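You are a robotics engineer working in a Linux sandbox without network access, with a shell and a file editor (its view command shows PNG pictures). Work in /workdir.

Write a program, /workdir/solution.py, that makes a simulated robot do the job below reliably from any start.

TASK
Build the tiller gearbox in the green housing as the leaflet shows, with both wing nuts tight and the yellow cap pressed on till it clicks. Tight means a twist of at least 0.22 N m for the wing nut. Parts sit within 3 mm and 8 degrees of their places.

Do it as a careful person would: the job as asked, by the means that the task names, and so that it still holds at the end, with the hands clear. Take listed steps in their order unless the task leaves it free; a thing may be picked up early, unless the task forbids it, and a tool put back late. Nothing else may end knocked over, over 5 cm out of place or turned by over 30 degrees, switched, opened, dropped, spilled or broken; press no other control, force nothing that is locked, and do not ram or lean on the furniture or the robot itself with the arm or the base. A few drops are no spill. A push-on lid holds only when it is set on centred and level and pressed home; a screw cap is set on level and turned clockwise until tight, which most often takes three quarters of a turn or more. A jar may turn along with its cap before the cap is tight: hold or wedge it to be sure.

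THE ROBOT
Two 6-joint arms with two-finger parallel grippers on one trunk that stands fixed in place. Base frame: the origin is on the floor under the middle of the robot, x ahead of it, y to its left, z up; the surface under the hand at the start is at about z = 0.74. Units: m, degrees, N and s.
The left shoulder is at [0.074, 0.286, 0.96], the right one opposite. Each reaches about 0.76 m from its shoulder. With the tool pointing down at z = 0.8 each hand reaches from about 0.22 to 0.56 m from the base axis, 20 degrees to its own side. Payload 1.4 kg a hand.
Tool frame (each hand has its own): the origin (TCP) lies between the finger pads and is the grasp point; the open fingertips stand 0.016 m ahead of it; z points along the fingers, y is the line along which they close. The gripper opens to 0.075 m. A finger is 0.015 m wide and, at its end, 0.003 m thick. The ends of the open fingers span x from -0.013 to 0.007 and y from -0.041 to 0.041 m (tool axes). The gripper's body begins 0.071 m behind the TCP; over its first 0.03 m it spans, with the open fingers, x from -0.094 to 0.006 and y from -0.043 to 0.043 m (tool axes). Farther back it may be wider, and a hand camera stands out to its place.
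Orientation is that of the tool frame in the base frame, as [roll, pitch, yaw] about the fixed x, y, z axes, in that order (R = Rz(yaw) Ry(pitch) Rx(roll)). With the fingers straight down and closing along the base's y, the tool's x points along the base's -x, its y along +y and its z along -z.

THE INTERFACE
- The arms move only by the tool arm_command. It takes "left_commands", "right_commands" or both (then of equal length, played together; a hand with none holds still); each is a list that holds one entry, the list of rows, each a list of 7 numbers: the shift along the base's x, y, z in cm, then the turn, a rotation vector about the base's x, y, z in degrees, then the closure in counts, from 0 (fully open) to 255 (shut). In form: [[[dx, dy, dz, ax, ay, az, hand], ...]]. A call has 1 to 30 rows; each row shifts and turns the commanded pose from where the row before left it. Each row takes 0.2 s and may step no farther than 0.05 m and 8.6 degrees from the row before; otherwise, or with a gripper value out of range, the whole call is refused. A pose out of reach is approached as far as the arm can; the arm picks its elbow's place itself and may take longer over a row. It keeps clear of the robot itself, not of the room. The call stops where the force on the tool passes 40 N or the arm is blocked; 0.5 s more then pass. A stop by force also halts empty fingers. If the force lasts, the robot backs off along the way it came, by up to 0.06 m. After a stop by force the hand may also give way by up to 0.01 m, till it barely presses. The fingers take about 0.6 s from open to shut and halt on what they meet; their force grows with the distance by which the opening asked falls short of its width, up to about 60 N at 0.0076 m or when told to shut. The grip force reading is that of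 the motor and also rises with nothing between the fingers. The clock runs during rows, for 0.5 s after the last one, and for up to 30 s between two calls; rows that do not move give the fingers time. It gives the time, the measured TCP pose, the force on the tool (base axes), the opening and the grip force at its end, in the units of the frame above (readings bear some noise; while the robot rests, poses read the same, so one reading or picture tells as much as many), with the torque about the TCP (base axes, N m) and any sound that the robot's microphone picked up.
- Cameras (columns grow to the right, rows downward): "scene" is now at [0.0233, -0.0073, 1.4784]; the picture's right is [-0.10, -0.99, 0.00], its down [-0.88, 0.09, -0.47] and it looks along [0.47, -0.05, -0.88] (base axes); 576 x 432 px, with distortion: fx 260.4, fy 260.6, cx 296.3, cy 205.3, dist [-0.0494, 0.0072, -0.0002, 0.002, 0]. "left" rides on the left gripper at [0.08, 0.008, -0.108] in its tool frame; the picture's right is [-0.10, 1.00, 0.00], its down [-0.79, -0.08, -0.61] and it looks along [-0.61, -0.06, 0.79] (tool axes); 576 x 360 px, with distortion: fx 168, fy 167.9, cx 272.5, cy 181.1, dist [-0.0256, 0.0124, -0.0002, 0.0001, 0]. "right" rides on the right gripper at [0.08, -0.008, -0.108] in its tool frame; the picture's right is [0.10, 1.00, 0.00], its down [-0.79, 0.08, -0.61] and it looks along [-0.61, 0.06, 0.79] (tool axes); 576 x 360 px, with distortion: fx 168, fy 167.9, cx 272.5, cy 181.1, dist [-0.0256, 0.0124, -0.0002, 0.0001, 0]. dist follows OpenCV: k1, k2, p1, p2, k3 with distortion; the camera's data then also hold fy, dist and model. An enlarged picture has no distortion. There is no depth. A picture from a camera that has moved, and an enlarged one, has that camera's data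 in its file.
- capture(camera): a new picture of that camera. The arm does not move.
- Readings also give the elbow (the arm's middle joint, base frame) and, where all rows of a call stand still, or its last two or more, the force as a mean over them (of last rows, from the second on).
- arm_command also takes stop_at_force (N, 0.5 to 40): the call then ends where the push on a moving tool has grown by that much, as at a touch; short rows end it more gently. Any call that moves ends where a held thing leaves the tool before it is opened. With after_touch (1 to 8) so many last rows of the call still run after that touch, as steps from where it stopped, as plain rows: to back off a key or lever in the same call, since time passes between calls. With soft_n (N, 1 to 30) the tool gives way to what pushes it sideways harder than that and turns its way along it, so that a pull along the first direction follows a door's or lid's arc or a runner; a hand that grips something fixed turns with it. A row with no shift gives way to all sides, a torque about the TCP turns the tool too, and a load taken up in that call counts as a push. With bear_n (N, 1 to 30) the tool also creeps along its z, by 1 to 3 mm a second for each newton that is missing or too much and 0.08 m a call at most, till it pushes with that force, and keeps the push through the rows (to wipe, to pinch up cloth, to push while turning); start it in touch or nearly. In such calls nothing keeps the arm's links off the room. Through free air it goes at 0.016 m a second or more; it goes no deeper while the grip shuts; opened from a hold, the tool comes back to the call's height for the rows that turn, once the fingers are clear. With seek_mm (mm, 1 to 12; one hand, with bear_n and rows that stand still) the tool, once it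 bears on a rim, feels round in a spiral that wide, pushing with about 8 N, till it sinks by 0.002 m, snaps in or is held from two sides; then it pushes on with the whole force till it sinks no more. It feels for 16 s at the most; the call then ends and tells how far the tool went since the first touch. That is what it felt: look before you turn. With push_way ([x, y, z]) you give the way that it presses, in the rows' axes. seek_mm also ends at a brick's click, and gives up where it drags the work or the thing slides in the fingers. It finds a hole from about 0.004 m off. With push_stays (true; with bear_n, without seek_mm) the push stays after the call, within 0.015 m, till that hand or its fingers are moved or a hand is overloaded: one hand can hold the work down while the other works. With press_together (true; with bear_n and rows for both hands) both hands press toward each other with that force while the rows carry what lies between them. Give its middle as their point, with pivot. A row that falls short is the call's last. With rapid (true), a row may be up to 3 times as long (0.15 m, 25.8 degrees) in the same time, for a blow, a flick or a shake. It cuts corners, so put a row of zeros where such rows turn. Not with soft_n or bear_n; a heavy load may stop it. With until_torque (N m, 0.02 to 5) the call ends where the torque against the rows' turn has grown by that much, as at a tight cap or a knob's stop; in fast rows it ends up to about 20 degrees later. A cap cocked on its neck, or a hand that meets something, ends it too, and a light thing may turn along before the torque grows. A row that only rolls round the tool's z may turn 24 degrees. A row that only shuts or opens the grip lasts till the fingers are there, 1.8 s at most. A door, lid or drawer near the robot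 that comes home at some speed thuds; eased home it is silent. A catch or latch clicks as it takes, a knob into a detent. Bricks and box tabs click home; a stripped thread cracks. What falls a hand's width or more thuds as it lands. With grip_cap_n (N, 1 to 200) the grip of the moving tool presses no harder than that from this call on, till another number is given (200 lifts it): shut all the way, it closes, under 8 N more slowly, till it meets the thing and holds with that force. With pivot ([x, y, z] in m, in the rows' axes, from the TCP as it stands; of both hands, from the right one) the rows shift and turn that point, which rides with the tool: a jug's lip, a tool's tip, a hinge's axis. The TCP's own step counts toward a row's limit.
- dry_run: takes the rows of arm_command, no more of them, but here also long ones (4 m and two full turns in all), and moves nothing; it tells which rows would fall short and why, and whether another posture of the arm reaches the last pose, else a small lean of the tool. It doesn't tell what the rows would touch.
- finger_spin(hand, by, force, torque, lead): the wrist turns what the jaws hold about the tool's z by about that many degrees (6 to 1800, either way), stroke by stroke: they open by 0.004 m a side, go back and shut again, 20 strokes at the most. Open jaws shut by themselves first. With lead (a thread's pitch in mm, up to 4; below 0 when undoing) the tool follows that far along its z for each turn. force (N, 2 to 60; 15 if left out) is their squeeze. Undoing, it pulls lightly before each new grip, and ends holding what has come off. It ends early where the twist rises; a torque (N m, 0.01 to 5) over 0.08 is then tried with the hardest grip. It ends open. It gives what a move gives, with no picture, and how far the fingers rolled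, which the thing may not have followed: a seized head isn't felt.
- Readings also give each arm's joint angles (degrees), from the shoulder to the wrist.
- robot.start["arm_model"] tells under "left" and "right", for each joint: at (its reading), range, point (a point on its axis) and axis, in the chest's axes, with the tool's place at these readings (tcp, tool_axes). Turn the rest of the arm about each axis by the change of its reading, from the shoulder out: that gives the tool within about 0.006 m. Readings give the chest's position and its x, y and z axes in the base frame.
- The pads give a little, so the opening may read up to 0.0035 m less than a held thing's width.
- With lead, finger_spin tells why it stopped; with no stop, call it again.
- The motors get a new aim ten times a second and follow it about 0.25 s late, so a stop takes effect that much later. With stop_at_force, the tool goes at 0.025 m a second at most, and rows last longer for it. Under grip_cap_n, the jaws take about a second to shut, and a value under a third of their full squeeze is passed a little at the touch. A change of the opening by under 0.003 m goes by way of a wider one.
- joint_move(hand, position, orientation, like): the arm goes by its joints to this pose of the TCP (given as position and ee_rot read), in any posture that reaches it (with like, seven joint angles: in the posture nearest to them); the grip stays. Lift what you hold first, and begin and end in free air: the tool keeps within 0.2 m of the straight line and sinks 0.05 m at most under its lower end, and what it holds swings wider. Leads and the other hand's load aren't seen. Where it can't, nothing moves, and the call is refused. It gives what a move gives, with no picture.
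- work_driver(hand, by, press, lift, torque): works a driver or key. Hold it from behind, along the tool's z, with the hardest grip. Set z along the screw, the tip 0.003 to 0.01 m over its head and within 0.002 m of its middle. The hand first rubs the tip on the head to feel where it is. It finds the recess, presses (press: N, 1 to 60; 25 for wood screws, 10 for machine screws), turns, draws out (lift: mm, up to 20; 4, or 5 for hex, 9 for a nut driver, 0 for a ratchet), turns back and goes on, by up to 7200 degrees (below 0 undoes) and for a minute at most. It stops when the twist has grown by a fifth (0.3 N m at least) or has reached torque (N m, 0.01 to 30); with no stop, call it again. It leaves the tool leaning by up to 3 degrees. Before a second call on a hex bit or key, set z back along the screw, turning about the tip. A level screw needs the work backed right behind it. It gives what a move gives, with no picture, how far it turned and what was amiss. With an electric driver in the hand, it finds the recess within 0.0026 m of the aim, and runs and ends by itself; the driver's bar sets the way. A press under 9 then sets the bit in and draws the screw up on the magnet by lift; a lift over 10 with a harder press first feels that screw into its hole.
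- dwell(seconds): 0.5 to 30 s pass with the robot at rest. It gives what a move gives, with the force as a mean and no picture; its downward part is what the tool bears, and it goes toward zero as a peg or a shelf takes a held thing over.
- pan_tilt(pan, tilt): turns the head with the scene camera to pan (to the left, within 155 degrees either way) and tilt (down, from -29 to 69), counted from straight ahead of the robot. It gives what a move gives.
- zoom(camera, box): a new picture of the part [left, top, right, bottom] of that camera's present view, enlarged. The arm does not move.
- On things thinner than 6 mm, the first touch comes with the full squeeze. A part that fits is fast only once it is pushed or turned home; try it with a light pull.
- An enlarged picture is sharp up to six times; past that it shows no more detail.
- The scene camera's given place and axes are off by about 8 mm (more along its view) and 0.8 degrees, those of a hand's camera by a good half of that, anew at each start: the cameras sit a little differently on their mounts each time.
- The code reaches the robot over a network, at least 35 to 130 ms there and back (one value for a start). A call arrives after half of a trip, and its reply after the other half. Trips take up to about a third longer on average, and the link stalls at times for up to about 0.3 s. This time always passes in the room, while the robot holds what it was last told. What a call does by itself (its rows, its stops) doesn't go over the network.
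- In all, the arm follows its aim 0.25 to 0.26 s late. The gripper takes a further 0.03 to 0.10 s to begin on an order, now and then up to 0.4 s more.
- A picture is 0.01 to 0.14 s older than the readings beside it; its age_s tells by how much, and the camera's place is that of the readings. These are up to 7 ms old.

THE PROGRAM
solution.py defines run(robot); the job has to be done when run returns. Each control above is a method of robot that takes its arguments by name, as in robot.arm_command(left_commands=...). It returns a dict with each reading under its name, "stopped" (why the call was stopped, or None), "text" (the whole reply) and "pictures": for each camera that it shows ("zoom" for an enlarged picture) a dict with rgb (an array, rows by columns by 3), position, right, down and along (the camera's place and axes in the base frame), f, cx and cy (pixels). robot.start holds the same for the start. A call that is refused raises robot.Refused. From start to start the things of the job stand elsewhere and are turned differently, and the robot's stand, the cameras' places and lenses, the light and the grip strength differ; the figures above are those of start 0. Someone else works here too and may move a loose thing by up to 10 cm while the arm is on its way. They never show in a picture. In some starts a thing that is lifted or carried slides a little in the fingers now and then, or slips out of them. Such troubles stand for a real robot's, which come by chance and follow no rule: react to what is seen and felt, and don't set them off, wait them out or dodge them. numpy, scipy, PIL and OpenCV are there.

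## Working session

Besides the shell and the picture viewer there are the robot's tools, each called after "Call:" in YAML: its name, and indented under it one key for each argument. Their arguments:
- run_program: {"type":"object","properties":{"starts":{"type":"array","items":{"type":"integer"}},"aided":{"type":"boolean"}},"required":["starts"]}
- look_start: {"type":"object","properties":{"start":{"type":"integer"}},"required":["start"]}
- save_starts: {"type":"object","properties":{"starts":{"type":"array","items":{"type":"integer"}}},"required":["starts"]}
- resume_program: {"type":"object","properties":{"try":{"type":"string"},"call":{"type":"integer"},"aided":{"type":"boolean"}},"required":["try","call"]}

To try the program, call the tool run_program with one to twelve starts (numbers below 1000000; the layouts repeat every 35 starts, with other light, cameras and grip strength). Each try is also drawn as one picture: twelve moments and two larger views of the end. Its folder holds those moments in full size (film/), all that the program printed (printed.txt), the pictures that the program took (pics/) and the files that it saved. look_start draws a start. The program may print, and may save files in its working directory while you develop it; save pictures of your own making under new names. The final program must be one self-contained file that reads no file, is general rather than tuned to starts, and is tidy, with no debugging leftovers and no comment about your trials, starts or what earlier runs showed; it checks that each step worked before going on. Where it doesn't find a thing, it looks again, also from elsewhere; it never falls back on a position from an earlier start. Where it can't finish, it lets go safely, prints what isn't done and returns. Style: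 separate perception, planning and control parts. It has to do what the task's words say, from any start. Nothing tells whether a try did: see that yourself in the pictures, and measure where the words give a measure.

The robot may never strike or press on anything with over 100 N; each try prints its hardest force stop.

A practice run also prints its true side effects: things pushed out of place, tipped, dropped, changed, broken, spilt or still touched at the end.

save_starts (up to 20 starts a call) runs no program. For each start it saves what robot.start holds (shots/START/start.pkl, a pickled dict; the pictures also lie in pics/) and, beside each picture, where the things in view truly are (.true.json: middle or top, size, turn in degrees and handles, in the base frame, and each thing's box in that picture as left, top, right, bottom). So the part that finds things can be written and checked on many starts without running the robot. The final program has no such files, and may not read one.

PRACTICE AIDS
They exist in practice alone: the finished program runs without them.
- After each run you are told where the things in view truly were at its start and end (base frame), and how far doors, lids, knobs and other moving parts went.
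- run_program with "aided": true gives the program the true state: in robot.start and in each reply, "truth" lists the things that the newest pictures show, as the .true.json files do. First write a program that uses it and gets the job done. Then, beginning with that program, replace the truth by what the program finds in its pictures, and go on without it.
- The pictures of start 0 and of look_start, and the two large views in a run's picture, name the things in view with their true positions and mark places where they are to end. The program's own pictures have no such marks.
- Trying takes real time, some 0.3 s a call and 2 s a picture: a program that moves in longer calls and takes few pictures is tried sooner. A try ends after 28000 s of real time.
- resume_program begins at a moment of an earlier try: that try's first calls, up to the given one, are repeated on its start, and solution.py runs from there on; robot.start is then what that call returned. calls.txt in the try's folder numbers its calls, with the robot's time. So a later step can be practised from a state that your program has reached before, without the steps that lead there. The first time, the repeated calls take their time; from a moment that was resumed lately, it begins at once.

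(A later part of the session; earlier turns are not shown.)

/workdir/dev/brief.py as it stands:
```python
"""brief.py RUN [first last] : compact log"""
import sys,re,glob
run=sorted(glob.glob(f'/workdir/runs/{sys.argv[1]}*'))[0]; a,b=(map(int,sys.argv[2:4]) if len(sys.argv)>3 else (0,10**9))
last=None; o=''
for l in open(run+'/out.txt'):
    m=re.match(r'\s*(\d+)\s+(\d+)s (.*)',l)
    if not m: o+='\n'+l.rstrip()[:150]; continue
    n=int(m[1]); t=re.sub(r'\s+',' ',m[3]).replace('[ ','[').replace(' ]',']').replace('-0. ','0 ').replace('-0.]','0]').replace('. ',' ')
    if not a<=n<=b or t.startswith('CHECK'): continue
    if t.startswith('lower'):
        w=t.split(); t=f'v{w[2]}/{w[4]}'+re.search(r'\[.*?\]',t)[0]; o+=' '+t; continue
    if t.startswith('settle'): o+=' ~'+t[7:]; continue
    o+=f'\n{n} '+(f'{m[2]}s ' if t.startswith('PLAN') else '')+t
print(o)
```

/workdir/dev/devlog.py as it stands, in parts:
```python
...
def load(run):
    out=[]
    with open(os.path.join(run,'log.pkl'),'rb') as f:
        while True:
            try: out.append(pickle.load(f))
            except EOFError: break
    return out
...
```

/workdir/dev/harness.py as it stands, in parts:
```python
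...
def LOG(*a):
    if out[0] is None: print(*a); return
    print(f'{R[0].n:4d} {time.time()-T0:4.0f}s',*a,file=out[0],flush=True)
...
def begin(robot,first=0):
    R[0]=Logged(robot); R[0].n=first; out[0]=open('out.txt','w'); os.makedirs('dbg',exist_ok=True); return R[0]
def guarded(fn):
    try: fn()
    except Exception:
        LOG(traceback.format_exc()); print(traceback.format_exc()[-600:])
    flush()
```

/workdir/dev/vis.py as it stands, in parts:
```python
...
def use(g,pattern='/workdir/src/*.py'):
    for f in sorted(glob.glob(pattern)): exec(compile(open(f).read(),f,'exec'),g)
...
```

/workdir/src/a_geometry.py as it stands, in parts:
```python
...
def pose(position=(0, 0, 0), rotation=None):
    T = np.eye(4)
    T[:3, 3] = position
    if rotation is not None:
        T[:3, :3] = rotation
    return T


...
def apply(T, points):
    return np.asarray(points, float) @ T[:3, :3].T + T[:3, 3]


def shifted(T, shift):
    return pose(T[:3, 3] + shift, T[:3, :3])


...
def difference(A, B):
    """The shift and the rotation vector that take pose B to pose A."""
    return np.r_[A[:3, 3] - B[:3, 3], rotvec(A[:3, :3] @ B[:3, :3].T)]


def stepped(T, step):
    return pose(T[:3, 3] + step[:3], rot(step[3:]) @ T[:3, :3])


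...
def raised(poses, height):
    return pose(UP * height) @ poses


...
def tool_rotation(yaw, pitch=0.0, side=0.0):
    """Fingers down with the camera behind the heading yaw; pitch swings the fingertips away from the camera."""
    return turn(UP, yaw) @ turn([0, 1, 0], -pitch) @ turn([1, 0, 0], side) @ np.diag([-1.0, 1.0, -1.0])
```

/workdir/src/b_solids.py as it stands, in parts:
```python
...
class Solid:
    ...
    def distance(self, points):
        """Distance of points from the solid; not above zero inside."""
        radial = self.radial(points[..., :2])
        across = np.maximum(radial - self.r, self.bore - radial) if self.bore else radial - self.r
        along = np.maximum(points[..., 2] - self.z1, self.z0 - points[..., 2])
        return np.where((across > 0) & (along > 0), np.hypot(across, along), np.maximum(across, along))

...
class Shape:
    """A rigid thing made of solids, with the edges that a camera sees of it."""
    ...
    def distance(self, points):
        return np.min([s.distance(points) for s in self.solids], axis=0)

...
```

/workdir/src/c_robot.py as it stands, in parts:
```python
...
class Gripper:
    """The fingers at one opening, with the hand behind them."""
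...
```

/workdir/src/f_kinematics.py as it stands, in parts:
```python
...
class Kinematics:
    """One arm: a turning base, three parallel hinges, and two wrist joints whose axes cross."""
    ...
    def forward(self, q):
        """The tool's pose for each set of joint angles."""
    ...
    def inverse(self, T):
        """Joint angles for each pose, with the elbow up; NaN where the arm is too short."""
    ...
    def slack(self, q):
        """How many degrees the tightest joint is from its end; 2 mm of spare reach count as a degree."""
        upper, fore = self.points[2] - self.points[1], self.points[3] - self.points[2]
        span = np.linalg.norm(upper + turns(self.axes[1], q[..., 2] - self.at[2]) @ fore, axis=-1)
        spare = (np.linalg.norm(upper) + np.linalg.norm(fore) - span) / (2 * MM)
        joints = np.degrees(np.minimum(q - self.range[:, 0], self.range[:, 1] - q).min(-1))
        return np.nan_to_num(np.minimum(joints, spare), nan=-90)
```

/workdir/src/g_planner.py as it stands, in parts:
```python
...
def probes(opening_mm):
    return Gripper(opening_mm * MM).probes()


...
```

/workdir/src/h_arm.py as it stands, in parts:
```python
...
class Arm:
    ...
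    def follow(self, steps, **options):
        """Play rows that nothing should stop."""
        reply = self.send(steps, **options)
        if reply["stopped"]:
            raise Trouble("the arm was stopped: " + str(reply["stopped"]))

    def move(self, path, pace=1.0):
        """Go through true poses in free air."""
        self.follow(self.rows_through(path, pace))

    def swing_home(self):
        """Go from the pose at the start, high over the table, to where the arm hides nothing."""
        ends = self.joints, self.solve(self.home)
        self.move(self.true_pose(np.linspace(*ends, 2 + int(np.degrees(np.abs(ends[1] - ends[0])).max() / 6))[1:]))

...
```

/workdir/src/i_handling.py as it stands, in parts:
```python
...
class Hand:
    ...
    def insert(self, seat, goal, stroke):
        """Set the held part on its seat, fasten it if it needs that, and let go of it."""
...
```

View /workdir/runs/022_start1/park.png

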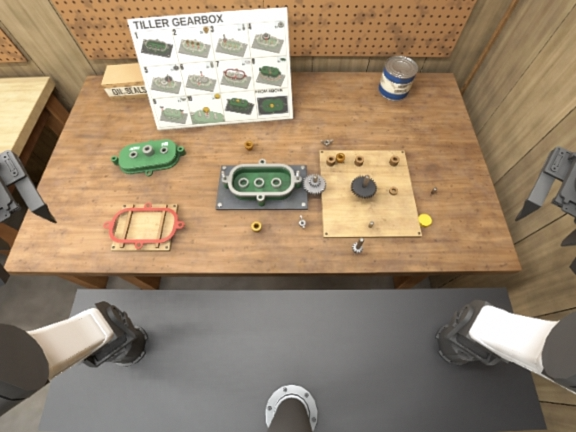

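```bash
cd /workdir; cat > dev/t8.py <<'E'
import sys,pickle,re; sys.path.insert(0,'/workdir/dev')
import vis; vis.use(globals())
from devlog import load
np.set_printoptions(precision=2,suppress=True,linewidth=200)
L=load('/workdir/runs/022_start1'); st=L[0][3]
K=Kinematics(st['arm_model']['left'],st['chest position'])
def rd(r): return pose(r['left_position'],Rotation.from_euler('xyz',r['left_ee_rot'],degrees=True).as_matrix())
aim=rd(st)
for n,name,kw,r,dt in L[1:50]:
    if 'left_commands' in kw and name=='arm_command':
        for row in kw['left_commands'][0]: aim=stepped(aim,np.r_[np.array(row[:3])/100,np.radians(row[3:6])])
        q=np.array(r['left_joint angles'])[K.JOINTS]
        print(n,(difference(rd(r),aim)*[1e3,1e3,1e3,57,57,57]).round(1),np.degrees(K.inverse(aim)),q-np.degrees(K.inverse(aim)),r['t'])
E
python3 dev/t8.py
```

```text
2 [ 1.7 -3.5 -0.6  0.2  0.3  0.2] [-37.89 -18.49 107.74  75.75  90.03   0.1 ] [ 1.39 -0.01  0.16 -0.05  0.67  1.4 ] 6.5
6 [ 1.3  1.7  1.4  0.1 -0.2  0.4] [23.72 48.05 59.3  39.66 87.86 -1.52] [-0.12 -0.15 -0.   -0.06  0.34  0.12] 11.6
7 [ 2.1  0.6  3.7 -0.3 -0.6 -0.4] [26.72 51.05 56.3  42.66 90.86  1.48] [-0.22 -0.45  0.2  -0.46 -0.26 -0.48] 13.0
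8 [ 2.1  0.6  3.8 -0.3 -0.6 -0.4] [26.72 51.05 56.3  42.66 90.86  1.48] [-0.22 -0.45  0.2  -0.46 -0.26 -0.48] 13.9
9 [ 1.9  1.1  1.7 -0.3 -0.  -0.2] [27.02 51.35 56.   42.96 91.16  1.78] [-0.32  0.05 -0.5   0.24 -0.46 -0.28] 14.7
10 [ 1.4 -0.9  3.1 -0.6 -0.3 -0.3] [27.32 51.65 55.7  43.26 91.46  2.08] [-0.12 -0.25 -0.   -0.26 -0.56 -0.18] 15.6
11 [ 1.8 -0.2  3.3 -0.7 -0.3 -0.4] [27.42 51.75 55.6  43.36 91.56  2.18] [-0.22 -0.35  0.1  -0.26 -0.66 -0.28] 16.4
12 [ 2.8  1.1  0.2 -0.2 -0.2  0.1] [27.52 51.85 55.5  43.46 91.66  2.28] [-0.32  0.15 -0.3  -0.16 -0.16 -0.18] 17.2
13 [ 1.1  0.8  1.1 -0.2  0.   0. ] [28.12 52.45 54.9  44.06 92.26  2.88] [-0.22  0.05 -0.3   0.24 -0.26 -0.08] 18.1
14 [ 0.1 -0.3  1.1 -0.3 -0.2 -0.1] [29.12 53.45 53.9  45.06 93.26  3.88] [-0.12 -0.55  0.8  -0.66 -0.26 -0.08] 19.0
15 [ 0.4 -0.1  1.6 -0.4 -0.3 -0.1] [29.12 53.45 53.9  45.06 93.26  3.88] [-0.12 -0.55  0.8  -0.66 -0.36 -0.08] 19.9
16 [-0.4 -0.7  1.4 -0.1 -0.   0.2] [28.72 53.05 54.3  44.66 92.86  3.48] [ 0.08 -0.15 -0.1   0.14  0.04  0.32] 20.7
17 [-0.4 -1.  -0.8  0.2  0.1  0.1] [28.32 52.65 54.7  44.26 92.46  3.08] [ 0.08  0.25 -0.2   0.14  0.14  0.12] 21.6
18 [-0.9  0.  -3.8  0.3  0.2  0.3] [27.92 52.25 55.1  43.86 92.06  2.68] [ 0.08  0.25  0.4  -0.26  0.34  0.32] 22.4
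19 [-1.4 -0.1 -5.4  0.5  0.5  0.1] [27.52 51.85 55.5  43.46 91.66  2.28] [0.18 0.45 0.1  0.04 0.34 0.12] 23.3
20 [ 0.2 -1.4 -1.6  0.5  0.3  0.3] [27.12 51.45 55.9  43.06 91.26  1.88] [ 0.28  0.85 -1.4   1.04  0.64  0.42] 24.1
21 [-0.4  0.  -4.5  0.4  0.6  0.2] [26.72 51.05 56.3  42.66 90.86  1.48] [ 0.08  0.85 -0.7   0.54  0.24  0.22] 25.0
22 [-0.4 -0.5 -3.9  0.6  0.4 -0. ] [26.32 50.65 56.7  42.26 90.46  1.08] [ 0.18  0.75 -0.7   0.54  0.54  0.02] 25.8
23 [-0.2  0.4 -4.6  0.4  0.7  0.3] [25.92 50.25 57.1  41.86 90.06  0.68] [-0.02  0.95 -0.8   0.64  0.24  0.32] 26.7
24 [-1.  -0.2 -4.9  0.4  0.7  0.1] [25.72 50.05 57.3  41.66 89.86  0.48] [ 0.08  0.75 -0.6   0.54  0.14  0.12] 27.5
25 [-0.9  0.5 -6.8  0.5  0.5  0.2] [24.72 49.05 58.3  40.66 88.86 -0.52] [0.08 0.65 0.1  0.04 0.44 0.12] 28.4
26 [ 1.2  1.7  3.6 -0.3 -0.5 -0.3] [27.22 51.55 55.8  43.16 91.36  1.98] [-0.32 -0.65  0.6  -0.46 -0.26 -0.48] 29.3
27 [ 1.1  0.6  2.5 -0.3 -0.4 -0.1] [27.52 51.85 55.5  43.46 91.66  2.28] [-0.12 -0.55  0.6  -0.56 -0.16 -0.18] 30.1
28 [ 3.8  0.4 -1.2  0.1 -0.1  0. ] [23.4  23.73 97.43 55.84 87.   -1.61] [-0.2   0.77 -0.73  0.06  0.1  -0.19] 32.1
29 [ 2.2 -0.3  1.5 -0.4 -0.1 -0. ] [26.4  26.73 94.43 58.84 90.    1.39] [-0.2   0.07 -0.43  0.16 -0.3  -0.19] 33.5
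30 [ 2.1 -0.1  1.3 -0.4 -0.1 -0. ] [26.4  26.73 94.43 58.84 90.    1.39] [-0.3   0.07 -0.53  0.16 -0.3  -0.19] 34.4
31 [ 1.6  0.6  1.6 -0.  -0.3 -0. ] [26.7  27.03 94.13 59.14 90.3   1.69] [-0.2  -0.13 -0.23  0.06  0.1  -0.19] 35.2
32 [ 1.6  0.7  0.5 -0.3 -0.2 -0.1] [27.   27.33 93.83 59.44 90.6   1.99] [-0.3  -0.03 -0.13 -0.14 -0.3  -0.39] 36.1
33 [ 1.8  1.   0.6 -0.5 -0.2 -0.1] [27.1  27.43 93.73 59.54 90.7   2.09] [-0.4  -0.13 -0.03 -0.24 -0.3  -0.49] 36.9
34 [ 1.7  0.   0.8 -0.6 -0.2 -0.1] [27.2  27.53 93.63 59.64 90.8   2.19] [-0.3  -0.23  0.07 -0.34 -0.4  -0.39] 37.8
35 [ 1.   0.2  0.2 -0.3 -0.3 -0.2] [27.8  28.13 93.03 60.24 91.4   2.79] [-0.2  -0.23  0.27 -0.44 -0.2  -0.29] 38.6
36 [ 1.6  0.1  0.3 -0.6 -0.3 -0.2] [28.8  29.13 92.03 61.24 92.4   3.79] [-0.3  -0.23  0.17 -0.54 -0.4  -0.49] 39.5
37 [ 1.7  0.1  0.3 -0.6 -0.3 -0.2] [28.8  29.13 92.03 61.24 92.4   3.79] [-0.3  -0.23  0.17 -0.54 -0.4  -0.49] 40.4
38 [ 2.  -1.1  0.8 -0.1 -0.2 -0.1] [28.4  28.73 92.43 60.84 92.    3.39] [ 0.    0.17 -0.53  0.06 -0.   -0.09] 41.2
39 [ 1.6 -1.8 -0.7  0.2 -0.1 -0.1] [28.   28.33 92.83 60.44 91.6   2.99] [ 0.2   0.47 -0.53  0.06  0.2   0.11] 42.0
40 [ 0.1 -0.8 -1.6  0.8  0.4 -0. ] [27.6  27.93 93.23 60.04 91.2   2.59] [ 0.3   0.87 -0.73  0.56  0.5   0.31] 43.0
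41 [ 0.6 -1.1 -1.5  0.7  0.2 -0. ] [27.2  27.53 93.63 59.64 90.8   2.19] [ 0.3   0.87 -0.73  0.46  0.6   0.41] 43.8
42 [-0.5 -0.3 -2.3  0.7  0.2  0.1] [26.8  27.13 94.03 59.24 90.4   1.79] [ 0.3   0.57 -0.23  0.16  0.6   0.41] 44.7
43 [-0.9  0.  -2.6  0.8  0.2  0.2] [26.4  26.73 94.43 58.84 90.    1.39] [ 0.3   0.57 -0.03  0.06  0.6   0.41] 45.6
44 [-1.1  0.9 -1.5  0.8  0.2  0.3] [26.   26.33 94.83 58.44 89.6   0.99] [0.2  0.27 0.07 0.16 0.6  0.41] 46.5
45 [-0.5 -0.1 -2.3  0.8  0.2 -0.2] [25.6  25.93 95.23 58.04 89.2   0.59] [ 0.3   0.47 -0.13  0.06  0.6   0.21] 47.3
46 [-0.1 -0.2 -1.9  0.5  0.2 -0.2] [25.4  25.73 95.43 57.84 89.    0.39] [ 0.2   0.37 -0.03 -0.04  0.4   0.01] 48.4
47 [ 1.   0.2 -1.2  0.6  0.3  0. ] [24.4  24.73 96.43 56.84 88.   -0.61] [ 0.1   0.67 -0.63  0.46  0.4   0.11] 49.2
48 [ 0.8  1.   1.9 -0.  -0.3 -0. ] [26.9  27.23 93.93 59.34 90.5   1.89] [-0.2  -0.43  0.17 -0.04  0.1  -0.19] 50.1
49 [ 1.2  1.2  1.1 -0.5 -0.3  0. ] [27.2  27.53 93.63 59.64 90.8   2.19] [-0.4  -0.43  0.27 -0.34 -0.3  -0.39] 51.0
```

```bash
cd /workdir; cat > solution.py <<'E'
import sys
sys.path.insert(0,'/workdir/dev')
import harness as h, pickle
from harness import g,LOG
globals().update({k:v for k,v in g.items() if not k.startswith('__')})
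def run(robot):
    robot=h.begin(robot)
    def go():
        L,R=[Arm(robot,s) for s in ('left','right')]
        for a in (R,L):
            s=np.sign(a.kinematics.base[1]); a.home=pose((0.218,s*0.423,1.03),tool_rotation(s*38,15)); a.swing_home()
        a=L; K=a.kinematics; rng=np.random.default_rng(0); S=Arm.STICKING; S2=np.radians([0.4,0.7,-0.7,0.5,0.5,0.5])
        def seq(T,name):
            at=lambda z,k=0,S=S: K.forward(K.inverse(raised(T,z*MM))+k*S)
            if name=='fade': return [at(0,k) for k in Arm.FADING]
            if name=='big': return [at(0,k) for k in (2.4,-2.1,1.8,-1.5,1.2,-0.9,0.7,-0.5,0.3,0)]
            if name=='side': return [at(0,k) for k in (-3,-3,-1.5,0)]
            if name=='down':
                w=np.radians([1,0,0,0,1,1])
                return [at(12,-1.2,w),at(12,-1.2,w),at(8,-0.6,w),at(4,0,w),at(2),at(0)]
            if name=='plain': return [at(12),at(12),at(8),at(4),at(0)]
            if name=='lower': return [at(7)]+[at(7-7*min(k/4,1),s) for k,s in enumerate((1.0,-1.0,1.0,-0.8,0.4,0),1)]
            if name=='slow': return [at(0,k) for k in (2,2,-1.7,-1.7,1.3,1.3,-1,-1,0.7,0.7,-0.4,-0.4,0)]
        for T in (pose((0.53,0.07,0.88),tool_rotation(-25,25)),pose((0.42,0.05,0.88),tool_rotation(-60,0))):
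            a.move([T]); LOG('slack',K.slack(a.joints))
            for name in ('fade','big','side','down','plain','lower','slow'):
                E=[]; t0=h.time.time()
                for k in range(8):
                    G=shifted(T,np.r_[rng.uniform(-2.5,2.5,2),0]*MM); a.follow(seq(G,name))
                    E.append(difference(a.read,G)*[1e3,1e3,1e3,57,57,57])
                E=np.array(E); LOG(name,'mean',E.mean(0).round(1),'std',E.std(0,ddof=1).round(2),'%.1fs'%((h.time.time()-t0)/8))
    h.guarded(go)
E
```

```text
(no output)
```

Call:
run_program:
  starts: [1]

```text
start 1: the program ran to its end; ended at 254 s after 116 calls; force stops 0; side effects: none; picture: runs/023_start1/film.png
truly, at the start (base frame, m): flanged bush middle [0.552, -0.137, 0.76], turned -148.0 degrees; flanged bush middle [0.345, 0.089, 0.751], turned -139.0 degrees; flanged bush middle [0.604, 0.125, 0.751], turned 69.0 degrees; input pinion middle [0.284, -0.159, 0.78], turned -104.0 degrees; double gear middle [0.464, -0.061, 0.772], turned -137.0 degrees; output gear middle [0.442, -0.187, 0.793], turned 119.0 degrees; dowel pin middle [0.347, -0.2, 0.761], turned 57.0 degrees; dowel pin middle [0.451, -0.387, 0.752], turned 59.0 degrees; red housing gasket middle [0.35, 0.38, 0.758], turned -90.0 degrees; gear cover middle [0.572, 0.417, 0.761], turned 99.0 degrees; wing nut middle [0.358, -0.027, 0.749], turned 12.0 degrees; wing nut middle [0.619, -0.103, 0.749], turned 95.0 degrees; yellow blanking cap middle [0.365, -0.346, 0.746], turned 68.0 degrees
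truly, at the end (base frame, m): flanged bush middle [0.552, -0.137, 0.76], turned -148.0 degrees; flanged bush middle [0.345, 0.089, 0.751], turned -139.0 degrees; flanged bush middle [0.604, 0.125, 0.751], turned 69.0 degrees; input pinion middle [0.284, -0.159, 0.78], turned -104.0 degrees; double gear middle [0.464, -0.061, 0.772], turned -137.0 degrees; output gear middle [0.442, -0.187, 0.793], turned 119.0 degrees; dowel pin middle [0.347, -0.2, 0.761], turned 57.0 degrees; dowel pin middle [0.451, -0.387, 0.752], turned 59.0 degrees; red housing gasket middle [0.35, 0.38, 0.758], turned -90.0 degrees; gear cover middle [0.572, 0.417, 0.761], turned 99.0 degrees; wing nut middle [0.358, -0.027, 0.749], turned 12.0 degrees; wing nut middle [0.619, -0.103, 0.749], turned 95.0 degrees; yellow blanking cap middle [0.365, -0.346, 0.746], turned 68.0 degrees; gearbox leaflet middle [0.792, 0.216, 0.873], turned -84.0 degrees
```

```bash
cd /workdir; cat runs/023_start1/out.txt
```

```text
   3    4s slack 23.756853874953716
  11   12s fade mean [-0.4 -0.4 -0.5  0.1  0.2  0. ] std [0.48 0.55 0.95 0.1  0.13 0.12] 1.0s
  19   21s big mean [ 1.2 -0.3  1.4  0.   0.   0.1] std [0.49 0.71 0.96 0.08 0.18 0.1 ] 1.1s
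  27   27s side mean [ 2.1  1.1  4.2 -0.3 -0.3  0.1] std [0.36 0.61 0.62 0.13 0.08 0.08] 0.7s
  35   34s down mean [ 1.4  0.6  1.3 -0.   0.2  0.1] std [0.82 0.94 1.91 0.11 0.21 0.13] 0.9s
  43   40s plain mean [ 0.6 -1.4  2.6 -0.1 -0.  -0. ] std [0.71 0.95 2.24 0.1  0.21 0.08] 0.7s
  51   47s lower mean [ 0.9 -0.5  1.2 -0.   0.1  0.2] std [0.91 0.67 1.31 0.07 0.1  0.13] 0.9s
  59   58s slow mean [ 0.7 -1.   0.7  0.   0.2  0.2] std [1.11 0.56 1.91 0.18 0.22 0.14] 1.3s
  60   58s slack 12.200000000000005
  68   66s fade mean [1.3 0.1 0.4 0.2 0.1 0.1] std [1.02 0.77 1.62 0.12 0.13 0.09] 0.9s
  76   74s big mean [1.5 0.2 0.1 0.1 0.1 0.1] std [0.95 0.97 1.34 0.13 0.21 0.16] 1.1s
  84   80s side mean [ 2.3  1.3  3.1 -0.4 -0.2  0.1] std [0.66 0.52 0.99 0.12 0.13 0.07] 0.7s
  92   91s down mean [ 2.   1.5  1.5 -0.   0.2  0.1] std [0.69 0.63 2.05 0.16 0.19 0.11] 1.4s
 100   98s plain mean [1.3 1.3 1.7 0.1 0.3 0.3] std [1.51 0.95 2.75 0.23 0.25 0.04] 0.8s
 108  106s lower mean [1.3 1.3 1.4 0.2 0.2 0.2] std [0.34 0.97 1.52 0.2  0.24 0.09] 1.0s
 116  118s slow mean [ 1.1  1.7 -0.2  0.2  0.2  0.1] std [0.62 1.   2.23 0.14 0.21 0.09] 1.5s
```

```bash
cd /workdir; python3 dev/brief.py 020_start1 | cut -c1-260 | head -120
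```

```text
13 housing [0.466 0.089 0.74] -89.5 leaflet 0.78 [-0.131 0.311 0.133] 3
30 stock gasket 0.72 [0.344 0.388 0.758] t0; cover 0.72 [0.565 0.427 0.762] t0; input pinion 0.67 [0.282 -0.151 0.781] t1; wing nut 0.55 [0.355 -0.019 0.75] t1; bush 0.66 [0.34 0.097 0.751] t1; double gear 0.65 [0.461 -0.052 0.773] t0; bush 0.68 [0.6 0.135 0.7
30 80s PLAN input bush left cost 0.7 bush [0.34 0.097 0.751] lean 1 
32 fix 0.84 1069 [-7.3 -6.3 -4.8 0.2 3.4 -0.2] [0.24 0.24 0.57 0.38 0.38 0.19]
34 fix 0.84 925 [0.7 -0.2 1 0.3 0.1 0] [0.33 0.18 0.46 0.22 0.22 0.19]
36 fix 0.83 840 [-0.1 2.1 0.2 0.4 -0.5 0.3] [0.14 0.32 0.56 0.28 0.3 0.14]
38 find bush 0.73 309 [-0.8 -1.2 1.1 -0.4 0 0.] ~[2.2 -0.6 1.] ~[-0.4 0.4 1.]
41 gripped 23.8 of 25.6
43 held bush 0.69 270 [-1.3 0.6 0.5 -1.7 -0.6 -0.2]
45 held bush 0.68 271 [0.1 0 0 -0.1 0.2 0]
46 fix 0.80 602 [0.9 1.5 0.9 0.2 0 0.1] [0.15 0.22 0.36 0.24 0.29 0.16] ~[-2.6 1 -3.2] ~[-0.7 0 -1.7] ~[1.6 -0.3 1.8] ~[-0.1 -1.6 0.5]
51 held bush 0.68 273 [0.1 0 -0.2 0 0 0.]
52 fix 0.80 582 [-0.4 -0.7 0.4 0.1 0.1 0] [0.14 0.21 0.33 0.22 0.27 0.15] v12.9/9.4[-1.3 0.] v4.8/2.4[-0.3 -0.9] v0.6/-4.6[-0.9 -1.3]
57 fix 0.78 692 [-0.2 0.8 0.4 0.1 0 0] [0.14 0.18 0.32 0.22 0.26 0.14]
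57 check 0.71 293 [-0.2 -0.5 0 -0.2 0.4 0.]
57 164s PLAN middle bush right cost 3.0 bush [0.551 -0.128 0.76] lean 25 
60 fix 0.77 860 [10.8 2.6 9 1.9 -1.5 -2.4] [0.52 0.31 0.75 0.34 0.45 0.27]
62 fix 0.77 858 [2.8 2.3 2.9 0.2 -0.6 -0.3] [0.3 0.31 0.54 0.23 0.26 0.18]
64 fix 0.79 756 [3.4 -2 -1 -0.3 -0.7 -0.3] [0.14 0.41 0.6 0.3 0.31 0.15]
66 find bush 0.67 321 [-1.3 0 0.6 0.4 0.4 0.] ~[-0.4 0.1 -1.2]
68 gripped 23.9 of 25.6
71 held bush 0.65 256 [0 -0.2 0.9 0.2 0.7 -0.7]
73 held bush 0.68 257 [0 0 0 0 0 0.1]
74 fix 0.76 676 [0.3 1.9 1.9 0.3 -0.3 -0.3] [0.17 0.18 0.26 0.23 0.24 0.18] ~[0.9 0.5 -2.3] ~[-1 -1 -1.6] ~[-0.1 0.7 2.4] ~[2.2 1.6 0.8]
79 held bush 0.66 258 [0 -0.1 -0.2 0 -0.2 -0.1]
80 fix 0.76 642 [-0.9 0.3 0.3 0 0 0.] [0.17 0.19 0.24 0.22 0.23 0.19] v14.6/10.5[-3.6 -1.7]
81 held up at 14.6 ~[-1.5 -1.4 -1.6] ~[-0.4 -0.9 -1.8] ~[0.6 -0.3 1.4]
85 held bush 0.64 259 [-0.1 0 0.2 0 -0.1 -0.1]
86 fix 0.76 641 [-0.1 0.7 0.6 0 -0.1 0] [0.17 0.19 0.24 0.22 0.23 0.19] v12.3/8.3[-0.6 0.1] v5.5/1.3[0.9 0.5]
88 held up at 5.5
90 held bush 0.61 260 [-0.1 0 0.1 0 -0.1 0.]
91 fix 0.75 621 [0.8 -0.4 0 0 0 -0.2] [0.18 0.19 0.24 0.22 0.23 0.2] v2.8/1.5[0.9 0.3] v0.7/-5.5[0.2 0.5]
95 fix 0.76 636 [0.2 -0.1 0.8 0 0 0] [0.18 0.2 0.26 0.21 0.22 0.19]
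95 check 0.61 286 [0.4 0 0.9 0.1 -1.1 0]
95 245s PLAN output bush left cost 3.2 bush [0.6 0.135 0.751] lean 30 
97 HEARD None stopped in row 6 (right hand): the arm was blocked; the commanded pose is now the measured
97 TROUBLE output bush the arm was stopped: stopped in row 6 (right hand): the arm was blocked; the commanded pose is now the measured one
98 HEARD None stopped in row 4 (right hand): the arm was blocked; the commanded pose is now the measured
116 stock gasket 0.72 [0.344 0.388 0.758] t0; cover 0.72 [0.565 0.427 0.762] t0; input pinion 0.67 [0.282 -0.151 0.781] t1; wing nut 0.55 [0.355 -0.019 0.75] t1; double gear 0.65 [0.461 -0.052 0.773] t0; bush 0.68 [0.6 0.135 0.751] t1; output gear 0.55 [0.44 -
116 297s PLAN output bush left cost 3.2 bush [0.6 0.135 0.751] lean 30 
118 find bush 0.71 301 [2 -1.4 2.1 0.1 -0.4 0.] ~[-2.8 -0.6 1.] ~[-1.3 0.1 -1.] ~[1.3 -2 3.7] ~[2 1.9 0.9]
123 gripped 23.9 of 25.6
125 held bush 0.71 253 [0.8 0.9 0.2 -0.7 0.6 3.8]
127 held bush 0.72 251 [0.5 0 -0.5 0 0.3 -0.2]
128 fix 0.79 530 [-2.2 -0.9 0.5 0.1 -0.2 -0.2] [0.16 0.31 0.25 0.29 0.32 0.22] ~[0.8 -1.6 0.7] ~[0.6 -0.6 0.4]
131 held bush 0.70 252 [-0.1 0 0.2 0 -0.1 -0.1]
132 fix 0.78 495 [1.9 0.8 1 0 -0.6 0.2] [0.16 0.32 0.21 0.26 0.3 0.23] v14.7/9.2[-2.4 1.7]
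133 held up at 14.7 ~[-1 1.1 -1.2] ~[-1.6 0 -1.8] ~[-0.2 0.6 -1.4]
137 held bush 0.70 253 [0 -0.1 0 0 0 -0.2]
138 fix 0.78 520 [-0.8 -0.7 0.2 0 -0.1 -0.1] [0.16 0.31 0.22 0.27 0.3 0.21] v13.0/11.8[1.2 -0.9] v12.8/4.8[0.6 -1.]
140 held up at 12.8 ~[-1.1 0.6 -0.8] ~[0.5 -1.4 0.1] ~[1.1 1.9 0.3] ~[1.2 -1.2 2.4] v13.2/7.3[-2.5 0.5]
145 held up at 13.2 ~[-2.3 0.5 -2.] ~[1.8 -1.6 2.1] ~[-0.3 -0.1 -0.8] v14.5/10.5[-1.2 0.2]
149 held up at 14.5 ~[-1.6 -0.7 -0.3] ~[1.7 0.2 2.] ~[-1.4 -0.1 -3.4] ~[3.1 -0.1 2.4] v12.4/7.3[-2.3 0.6]
154 held up at 12.4 ~[-0.7 0.2 -1.] v13.3/10.7[-1.3 1.] v13.4/3.7[-3.3 1.8]
157 held up at 13.4 ~[-0.2 -0.1 -1.3] v13.7/11.0[-2.3 1.4] v13.1/4.0[-3 2.1]
160 held up at 13.1 ~[-2.6 1.6 -2.3] ~[-0.3 0.5 -0.6] v13.1/10.3[0.7 -0.6] v2.5/3.3[-1.4 0.] v1.8/-3.7[-2 0.8]
167 fix 0.74 499 [1.4 1.6 0.4 0.1 -0.3 0.2] [0.14 0.53 0.27 0.23 0.26 0.19]
167 check 0.75 263 [0.1 -0.1 0 -0.4 0 0.]
167 410s PLAN input pinion left cost 1.1 input pinion [0.282 -0.151 0.781] lean 10 
170 find input pinion 0.68 230 [-3 -0.9 -0.7 -0.5 1.8 0] ~[-1.9 -1.3 1.] ~[0.2 0.7 0.7]
173 gripped 11.1 of 11.9
176 held input pinion 0.64 125 [-3.4 -0.4 0.4 0.1 0.5 0.1]
178 held input pinion 0.68 126 [1.2 0.1 -2.9 0 -0.9 0.3]
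179 fix 0.77 614 [2.1 0.6 -0.1 -0.8 -0.5 0.1] [0.16 0.29 0.41 0.45 0.36 0.17] ~[-3.9 1.3 -3.7] ~[-1.2 -0.1 0.8] ~[-0.7 -1 -1.5] ~[1.7 1.1 1.1]
184 held input pinion 0.68 127 [0 0 -0.4 0.1 -0.2 -0.2]
185 fix 0.78 602 [-0.7 -1.4 0 -0.7 -0.2 -0.2] [0.16 0.3 0.4 0.41 0.35 0.17] v16.2/14.7[-1.2 -0.8] v8.9/7.7[-0.1 -1.3] v3.1/0.7[-1 -1.9] v0.3/-6.3[-1.4 -0.3]
191 fix 0.76 501 [1 1.3 0.5 -0.5 -0.2 0.2] [0.21 0.35 0.66 0.52 0.42 0.23]
191 check 0.66 230 [-0.1 -0.5 -0.2 -0.5 0.4 0.7]
191 452s PLAN double gear left cost 2.3 double gear [0.461 -0.052 0.773] lean 25 
193 find double gear 0.64 386 [-1.4 -2.5 1.1 0.4 0.5 0.] ~[-0.7 0 1.7]
195 gripped 10.9 of 11.9
198 held double gear 0.62 345 [0.7 0.1 1.8 -0.2 -0.3 -0.3]
200 held double gear 0.61 343 [0.4 0.2 -0.6 -5.4 0.2 -10.8]
201 fix 0.77 494 [0.1 0.6 0 0.3 0.2 0] [0.14 0.29 0.37 0.35 0.38 0.19]
202 mesh [0.68, 0.51, 0.32, 0.39, 0.36, 0.68] 222 phase -14.2 ~[-5.8 0.7 -3.8] ~[0.3 -3 1.3] ~[-0.1 1.8 0.] ~[-1.3 0.8 -2.1]
207 held double gear 0.51 343 [0 0 0 0 0.1 0.1]
208 fix 0.77 537 [-0.6 -1.4 0.7 0 0 -0.2] [0.16 0.25 0.34 0.22 0.26 0.17] v19.5/18.1[-1 -0.3] v13.9/11.1[-1.7 -0.4] v7.1/4.1[-1.5 0.1] v-0.3/-2.9[-1.8 -0.6]
214 fix 0.78 562 [0.1 1.9 0.2 0.2 0 0.2] [0.17 0.31 0.35 0.22 0.25 0.18]
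214 check 0.70 252 [-0.2 0.2 0.9 0.1 0.3 -0.3]
214 509s PLAN output gear right cost 1.9 output gear [0.44 -0.178 0.794] lean 20 
218 find output gear 0.50 458 [1 -2.3 -5.3 0 -0.4 0.]
220 find output gear 0.50 457 [0.5 -1 1.2 0 -0.1 0] ~[-0.1 1 0.1]
222 gripped 11.2 of 11.9
225 held output gear 0.50 390 [1.5 -0.1 -0.6 -3.6 0.1 -10.5]
227 held output gear 0.50 390 [0.5 0.2 -0.7 -4 0.2 -10.6]
228 fix 0.74 602 [0.9 2.2 2 0.3 -0.2 0.] [0.18 0.22 0.42 0.23 0.27 0.16]
229 mesh [0.24, 0.25, 0.26, 0.34, 0.25, 0.23] 95 phase -7.4 ~[3.1 2.7 4.9] ~[0.7 -1.4 0.9] ~[-0.6 1.3 0.7] ~[0.2 -0.6 -2.5]
234 held output gear 0.52 390 [0.1 0 -0.2 -3.9 0 -10.6]
235 fix 0.73 609 [-0.1 -0.7 0 0 0.2 0] [0.19 0.18 0.37 0.22 0.29 0.16]
235 Traceback (most recent call last):
  File "/workdir/dev/harness.py", line 67, in guarded
    try: fn()
         ~~^^
  File "solution.py", line 6, in <lambda>
    h.guarded(lambda: h.g['run'](robot))
                      ~~~~~~~~~~^^^^^^^
  File "/workdir/src/j_job.py", line 101, in run
    while left and job.fill(left[0]):
                   ~~~~~~~~^^^^^^^^^
  File "/workdir/src/j_job.py", line 86, in fill
    self.step(seat)
    ~~~~~~~~~^^^^^^
  File "/workdir/src/j_job.py", line 60, in step
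    hand.insert(seat, plan.goal, plan.stroke)
    ~~~~~~~~~~~^^^^^^^^^^^^^^^^^^^^^^^^^^^^^^
  File "/workdir/src/i_handling.py", line 271, in insert
    self.feel_in(seat, goal, seat.drop)
    ~~~~~~~~~~~~^^^^^^^^^^^^^^^^^^^^^^^
  File "/workdir/src/i_handling.py", line 236, in feel_in
    left = arm.lower(target @ inv(self.held), self.held[:3, 3], min(until, 0.8 * MM))
  File "/workdir/src/h_arm.py", line 222, in lower
    self.follow([self.aim_for(raised(T, level - 7 * MM * min(k / 4, 1)), shake)
    ~~~~~~~~~~~^^^^^^^^^^^^^^^^^^^^^^^^^^^^^^^^^^^^^^^^^^^^^^^^^^^^^^^^^^^^^^^^
                 for k, shake in enumerate((1.0, -1.0, 1.0, -0.8, 0.4, 0), 1)])
                 ^^^^^^^^^^^^^^^^^^^^^^^^^^^^^^^^^^^^^^^^^^^^^^^^^^^^^^^^^^^^^^
  File "/workdir/src/h_arm.py", line 187, in follow
    reply = self.send(steps, **options)
  File "/workdir/src/h_arm.py", line 164, in send
    reply = self.robot.arm_command(**{self.side + "_commands": [rows]}, **options)
```

```bash
cd /workdir; cat > dev/t8.py <<'E'
import sys,pickle,re; sys.path.insert(0,'/workdir/dev')
import vis; vis.use(globals())
np.set_printoptions(precision=0,suppress=True,linewidth=200)
D=pickle.load(open('/workdir/runs/022_start1/dry.pkl','rb'))
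P,_=Gripper(0.04).probes(); p=P/MM
groups={'tips':p[:,2]>-15,'fing':(p[:,2]<=-15)&(p[:,2]>-61),'body':(p[:,2]<=-61)&(p[:,2]>=-96)&(p[:,0]<7),'wrist':(p[:,2]<-96)&(p[:,0]<-12),'cam':p[:,0]>60}
plate=Shape(ROBOT.solids[:1],50); col=Shape(ROBOT.solids[1:],50)
print(list(groups))
rows=[]
for T,room,t in D:
    W=apply(T,P)-[0,0,TABLE_Z]; d=plate.distance(W)/MM; c=col.distance(W).min()/MM
    rows.append(('body' in t,room,np.array([d[m].min() for m in groups.values()]),c,p[d.argmin()],W[d.argmin()]/MM,re.findall(r'short by ([\d.]+)',t)))
for r in sorted(rows,key=lambda r:(not r[0],r[1])):
    if r[1]<0.024 or r[0]: print(int(r[0]),r[2],'%.0f'%r[3],r[4],r[5],*r[6])
E
python3 dev/t8.py
```

```text
['tips', 'fing', 'body', 'wrist', 'cam']
1 [40.  3.  4. 47. 46.] 109 [-27. -44. -50.] [158. 448. 105.] 0.006
1 [ 81.  12.   4.  43. 156.] 197 [-94. -43. -78.] [160.  62. 124.] 0.023
1 [52. 16.  4. 41. 13.] 149 [  6.  43. -78.] [160. 116. 118.] 0.099
1 [49. 10.  5. 43. 15.] 82 [  6. -44. -62.] [161.  92. 108.] 0.076
1 [18.  6. 34. 94. 99.] 175 [-49. -36. -29.] [162.  44. 132.] 0.006
1 [118.  84.  48.  42.   8.] 74 [  54.   14. -128.] [162. 416. 101.] 0.059
1 [ 7.  8. 25. 87. 58.] 162 [-27. -29. -14.] [163. -65. 132.] 0.029
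1 [ 22.   7.  26.  84. 119.] 197 [-58. -40. -38.] [163.  39. 132.] 0.011
1 [53. 18.  9. 43. 14.] 176 [  6. -44. -62.] [163. -90.  99.] 0.1
1 [41. 10. 13. 51. 49.] 95 [-94. -44. -50.] [165.  51. 132.] 0.03
1 [ 59.  17.  17.  62. 102.] 97 [-94.  44. -62.] [173. 444. 121.] 0.01
1 [60. 28. 17. 28. 24.] 127 [  6. -43. -95.] [172. -62. 101.] 0.055
1 [61. 23. 17. 42. 84.] 125 [-19.  44. -62.] [166. 458. 101.] 0.03
1 [ 77.  28.  18.  48. 128.] 58 [-94.  43. -95.] [174. 334. 134.] 0.016
1 [ 50.  19.  19.  64. 107.] 119 [-60.  44. -50.] [172. 455. 113.] 0.005
1 [37. 19. 23. 62. 56.] 97 [-60. -44. -50.] [175. 117. 135.] 0.009
1 [70. 33. 21. 41. 22.] 64 [  6.  43. -78.] [177. 337. 106.] 0.049
1 [36. 31. 38. 89. 61.] 105 [  6.  40. -38.] [ 187. -110.  102.] 0.014
0 [ 28.   5.  11.  63. 123.] 112 [-49.  44. -50.] [150. 451. 128.]
0 [102.  38.   6.  22. 163.] 182 [-94. -43. -95.] [162.   3. 116.]
0 [97. 63. 30. 36.  6.] 99 [  68.  -24. -137.] [112. 452. 114.]
0 [60. 26. 21. 52.  7.] 54 [106. -24. -99.] [107. 406. 137.]
0 [60. 37. 34. 72.  7.] 49 [ 106.  -24. -137.] [163. 334. 131.]
0 [110.  88.  84. 115.   8.] 86 [106. -24. -99.] [164. 160. 133.]
0 [88. 64. 62. 98.  9.] 31 [106.  24. -99.] [165. 313. 125.]
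0 [71. 50. 50. 95.  9.] 26 [106. -24. -99.] [137. 230. 139.]
0 [110.  48.  10.  17. 160.] 106 [-94. -43. -95.] [166. -75. 109.]
0 [113. 101. 100. 126.  11.] 67 [106.  24. -99.] [161. 419. 140.]
0 [58. 24. 12. 43. 14.] 36 [  6.  29. -78.] [157. 458. 110.]
0 [ 83.  15.  12.  62. 176.] 162 [-94.  44. -62.] [ 168. -102.  128.]
0 [89. 71. 70. 99. 12.] 33 [ 93.  24. -99.] [151. 362. 142.]
0 [68. 43. 40. 75. 14.] 175 [ 68.  24. -99.] [158. -23. 143.]
0 [51. 35. 32. 74. 14.] 36 [106. -24. -99.] [104. 163. 144.]
0 [106.  72.  56.  72.  15.] 158 [ 106.  -24. -137.] [171. 113. 114.]
0 [33. 16. 18. 73. 88.] 111 [ -5. -44. -50.] [171. 449. 125.]
0 [45. 33. 38. 99. 41.] 16 [  6. -44. -50.] [184. 212. 146.]
0 [44. 28. 27. 63. 16.] 58 [106. -24. -99.] [ 84. 419. 146.]
0 [ 87.  30.  16.  44. 140.] 73 [-94.  43. -95.] [172. 371. 129.]
0 [55. 35. 33. 79. 16.] 168 [106. -24. -99.] [147.  16. 146.]
0 [65. 43. 42. 76. 16.] 193 [ 68. -24. -99.] [149.  -1. 146.]
0 [92. 54. 23. 31. 27.] 108 [  28.  -14. -128.] [164. 462. 122.]
0 [78. 45. 41. 64. 18.] 84 [106. -24. -99.] [173. 441. 137.]
0 [32. 26. 30. 89. 52.] 20 [  6. -44. -50.] [181. 139. 135.]
0 [ 33.  20.  39.  98. 104.] 204 [-58. -40. -38.] [172. -24. 143.]
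0 [33. 20. 22. 71. 39.] 35 [  6. -40. -38.] [176. 132. 103.]
0 [49. 21. 24. 58. 62.] 102 [-94. -44. -50.] [176.  95. 136.]
0 [91. 58. 32. 22. 44.] 193 [ -13.  -31. -174.] [167.  20. 149.]
0 [102.  82.  82. 112.  22.] 95 [106. -24. -99.] [172. 407. 145.]
0 [74. 37. 23. 57. 56.] 139 [  6.  43. -78.] [170. 463. 100.]
0 [ 28.  23.  38. 101.  54.] 139 [  6. -40. -38.] [176.  32. 142.]
0 [59. 29. 28. 63. 23.] 54 [ 81. -24. -99.] [160. 356. 153.]
0 [100.  74.  67.  93.  24.] 72 [ 106.   24. -118.] [180. 243. 127.]
```

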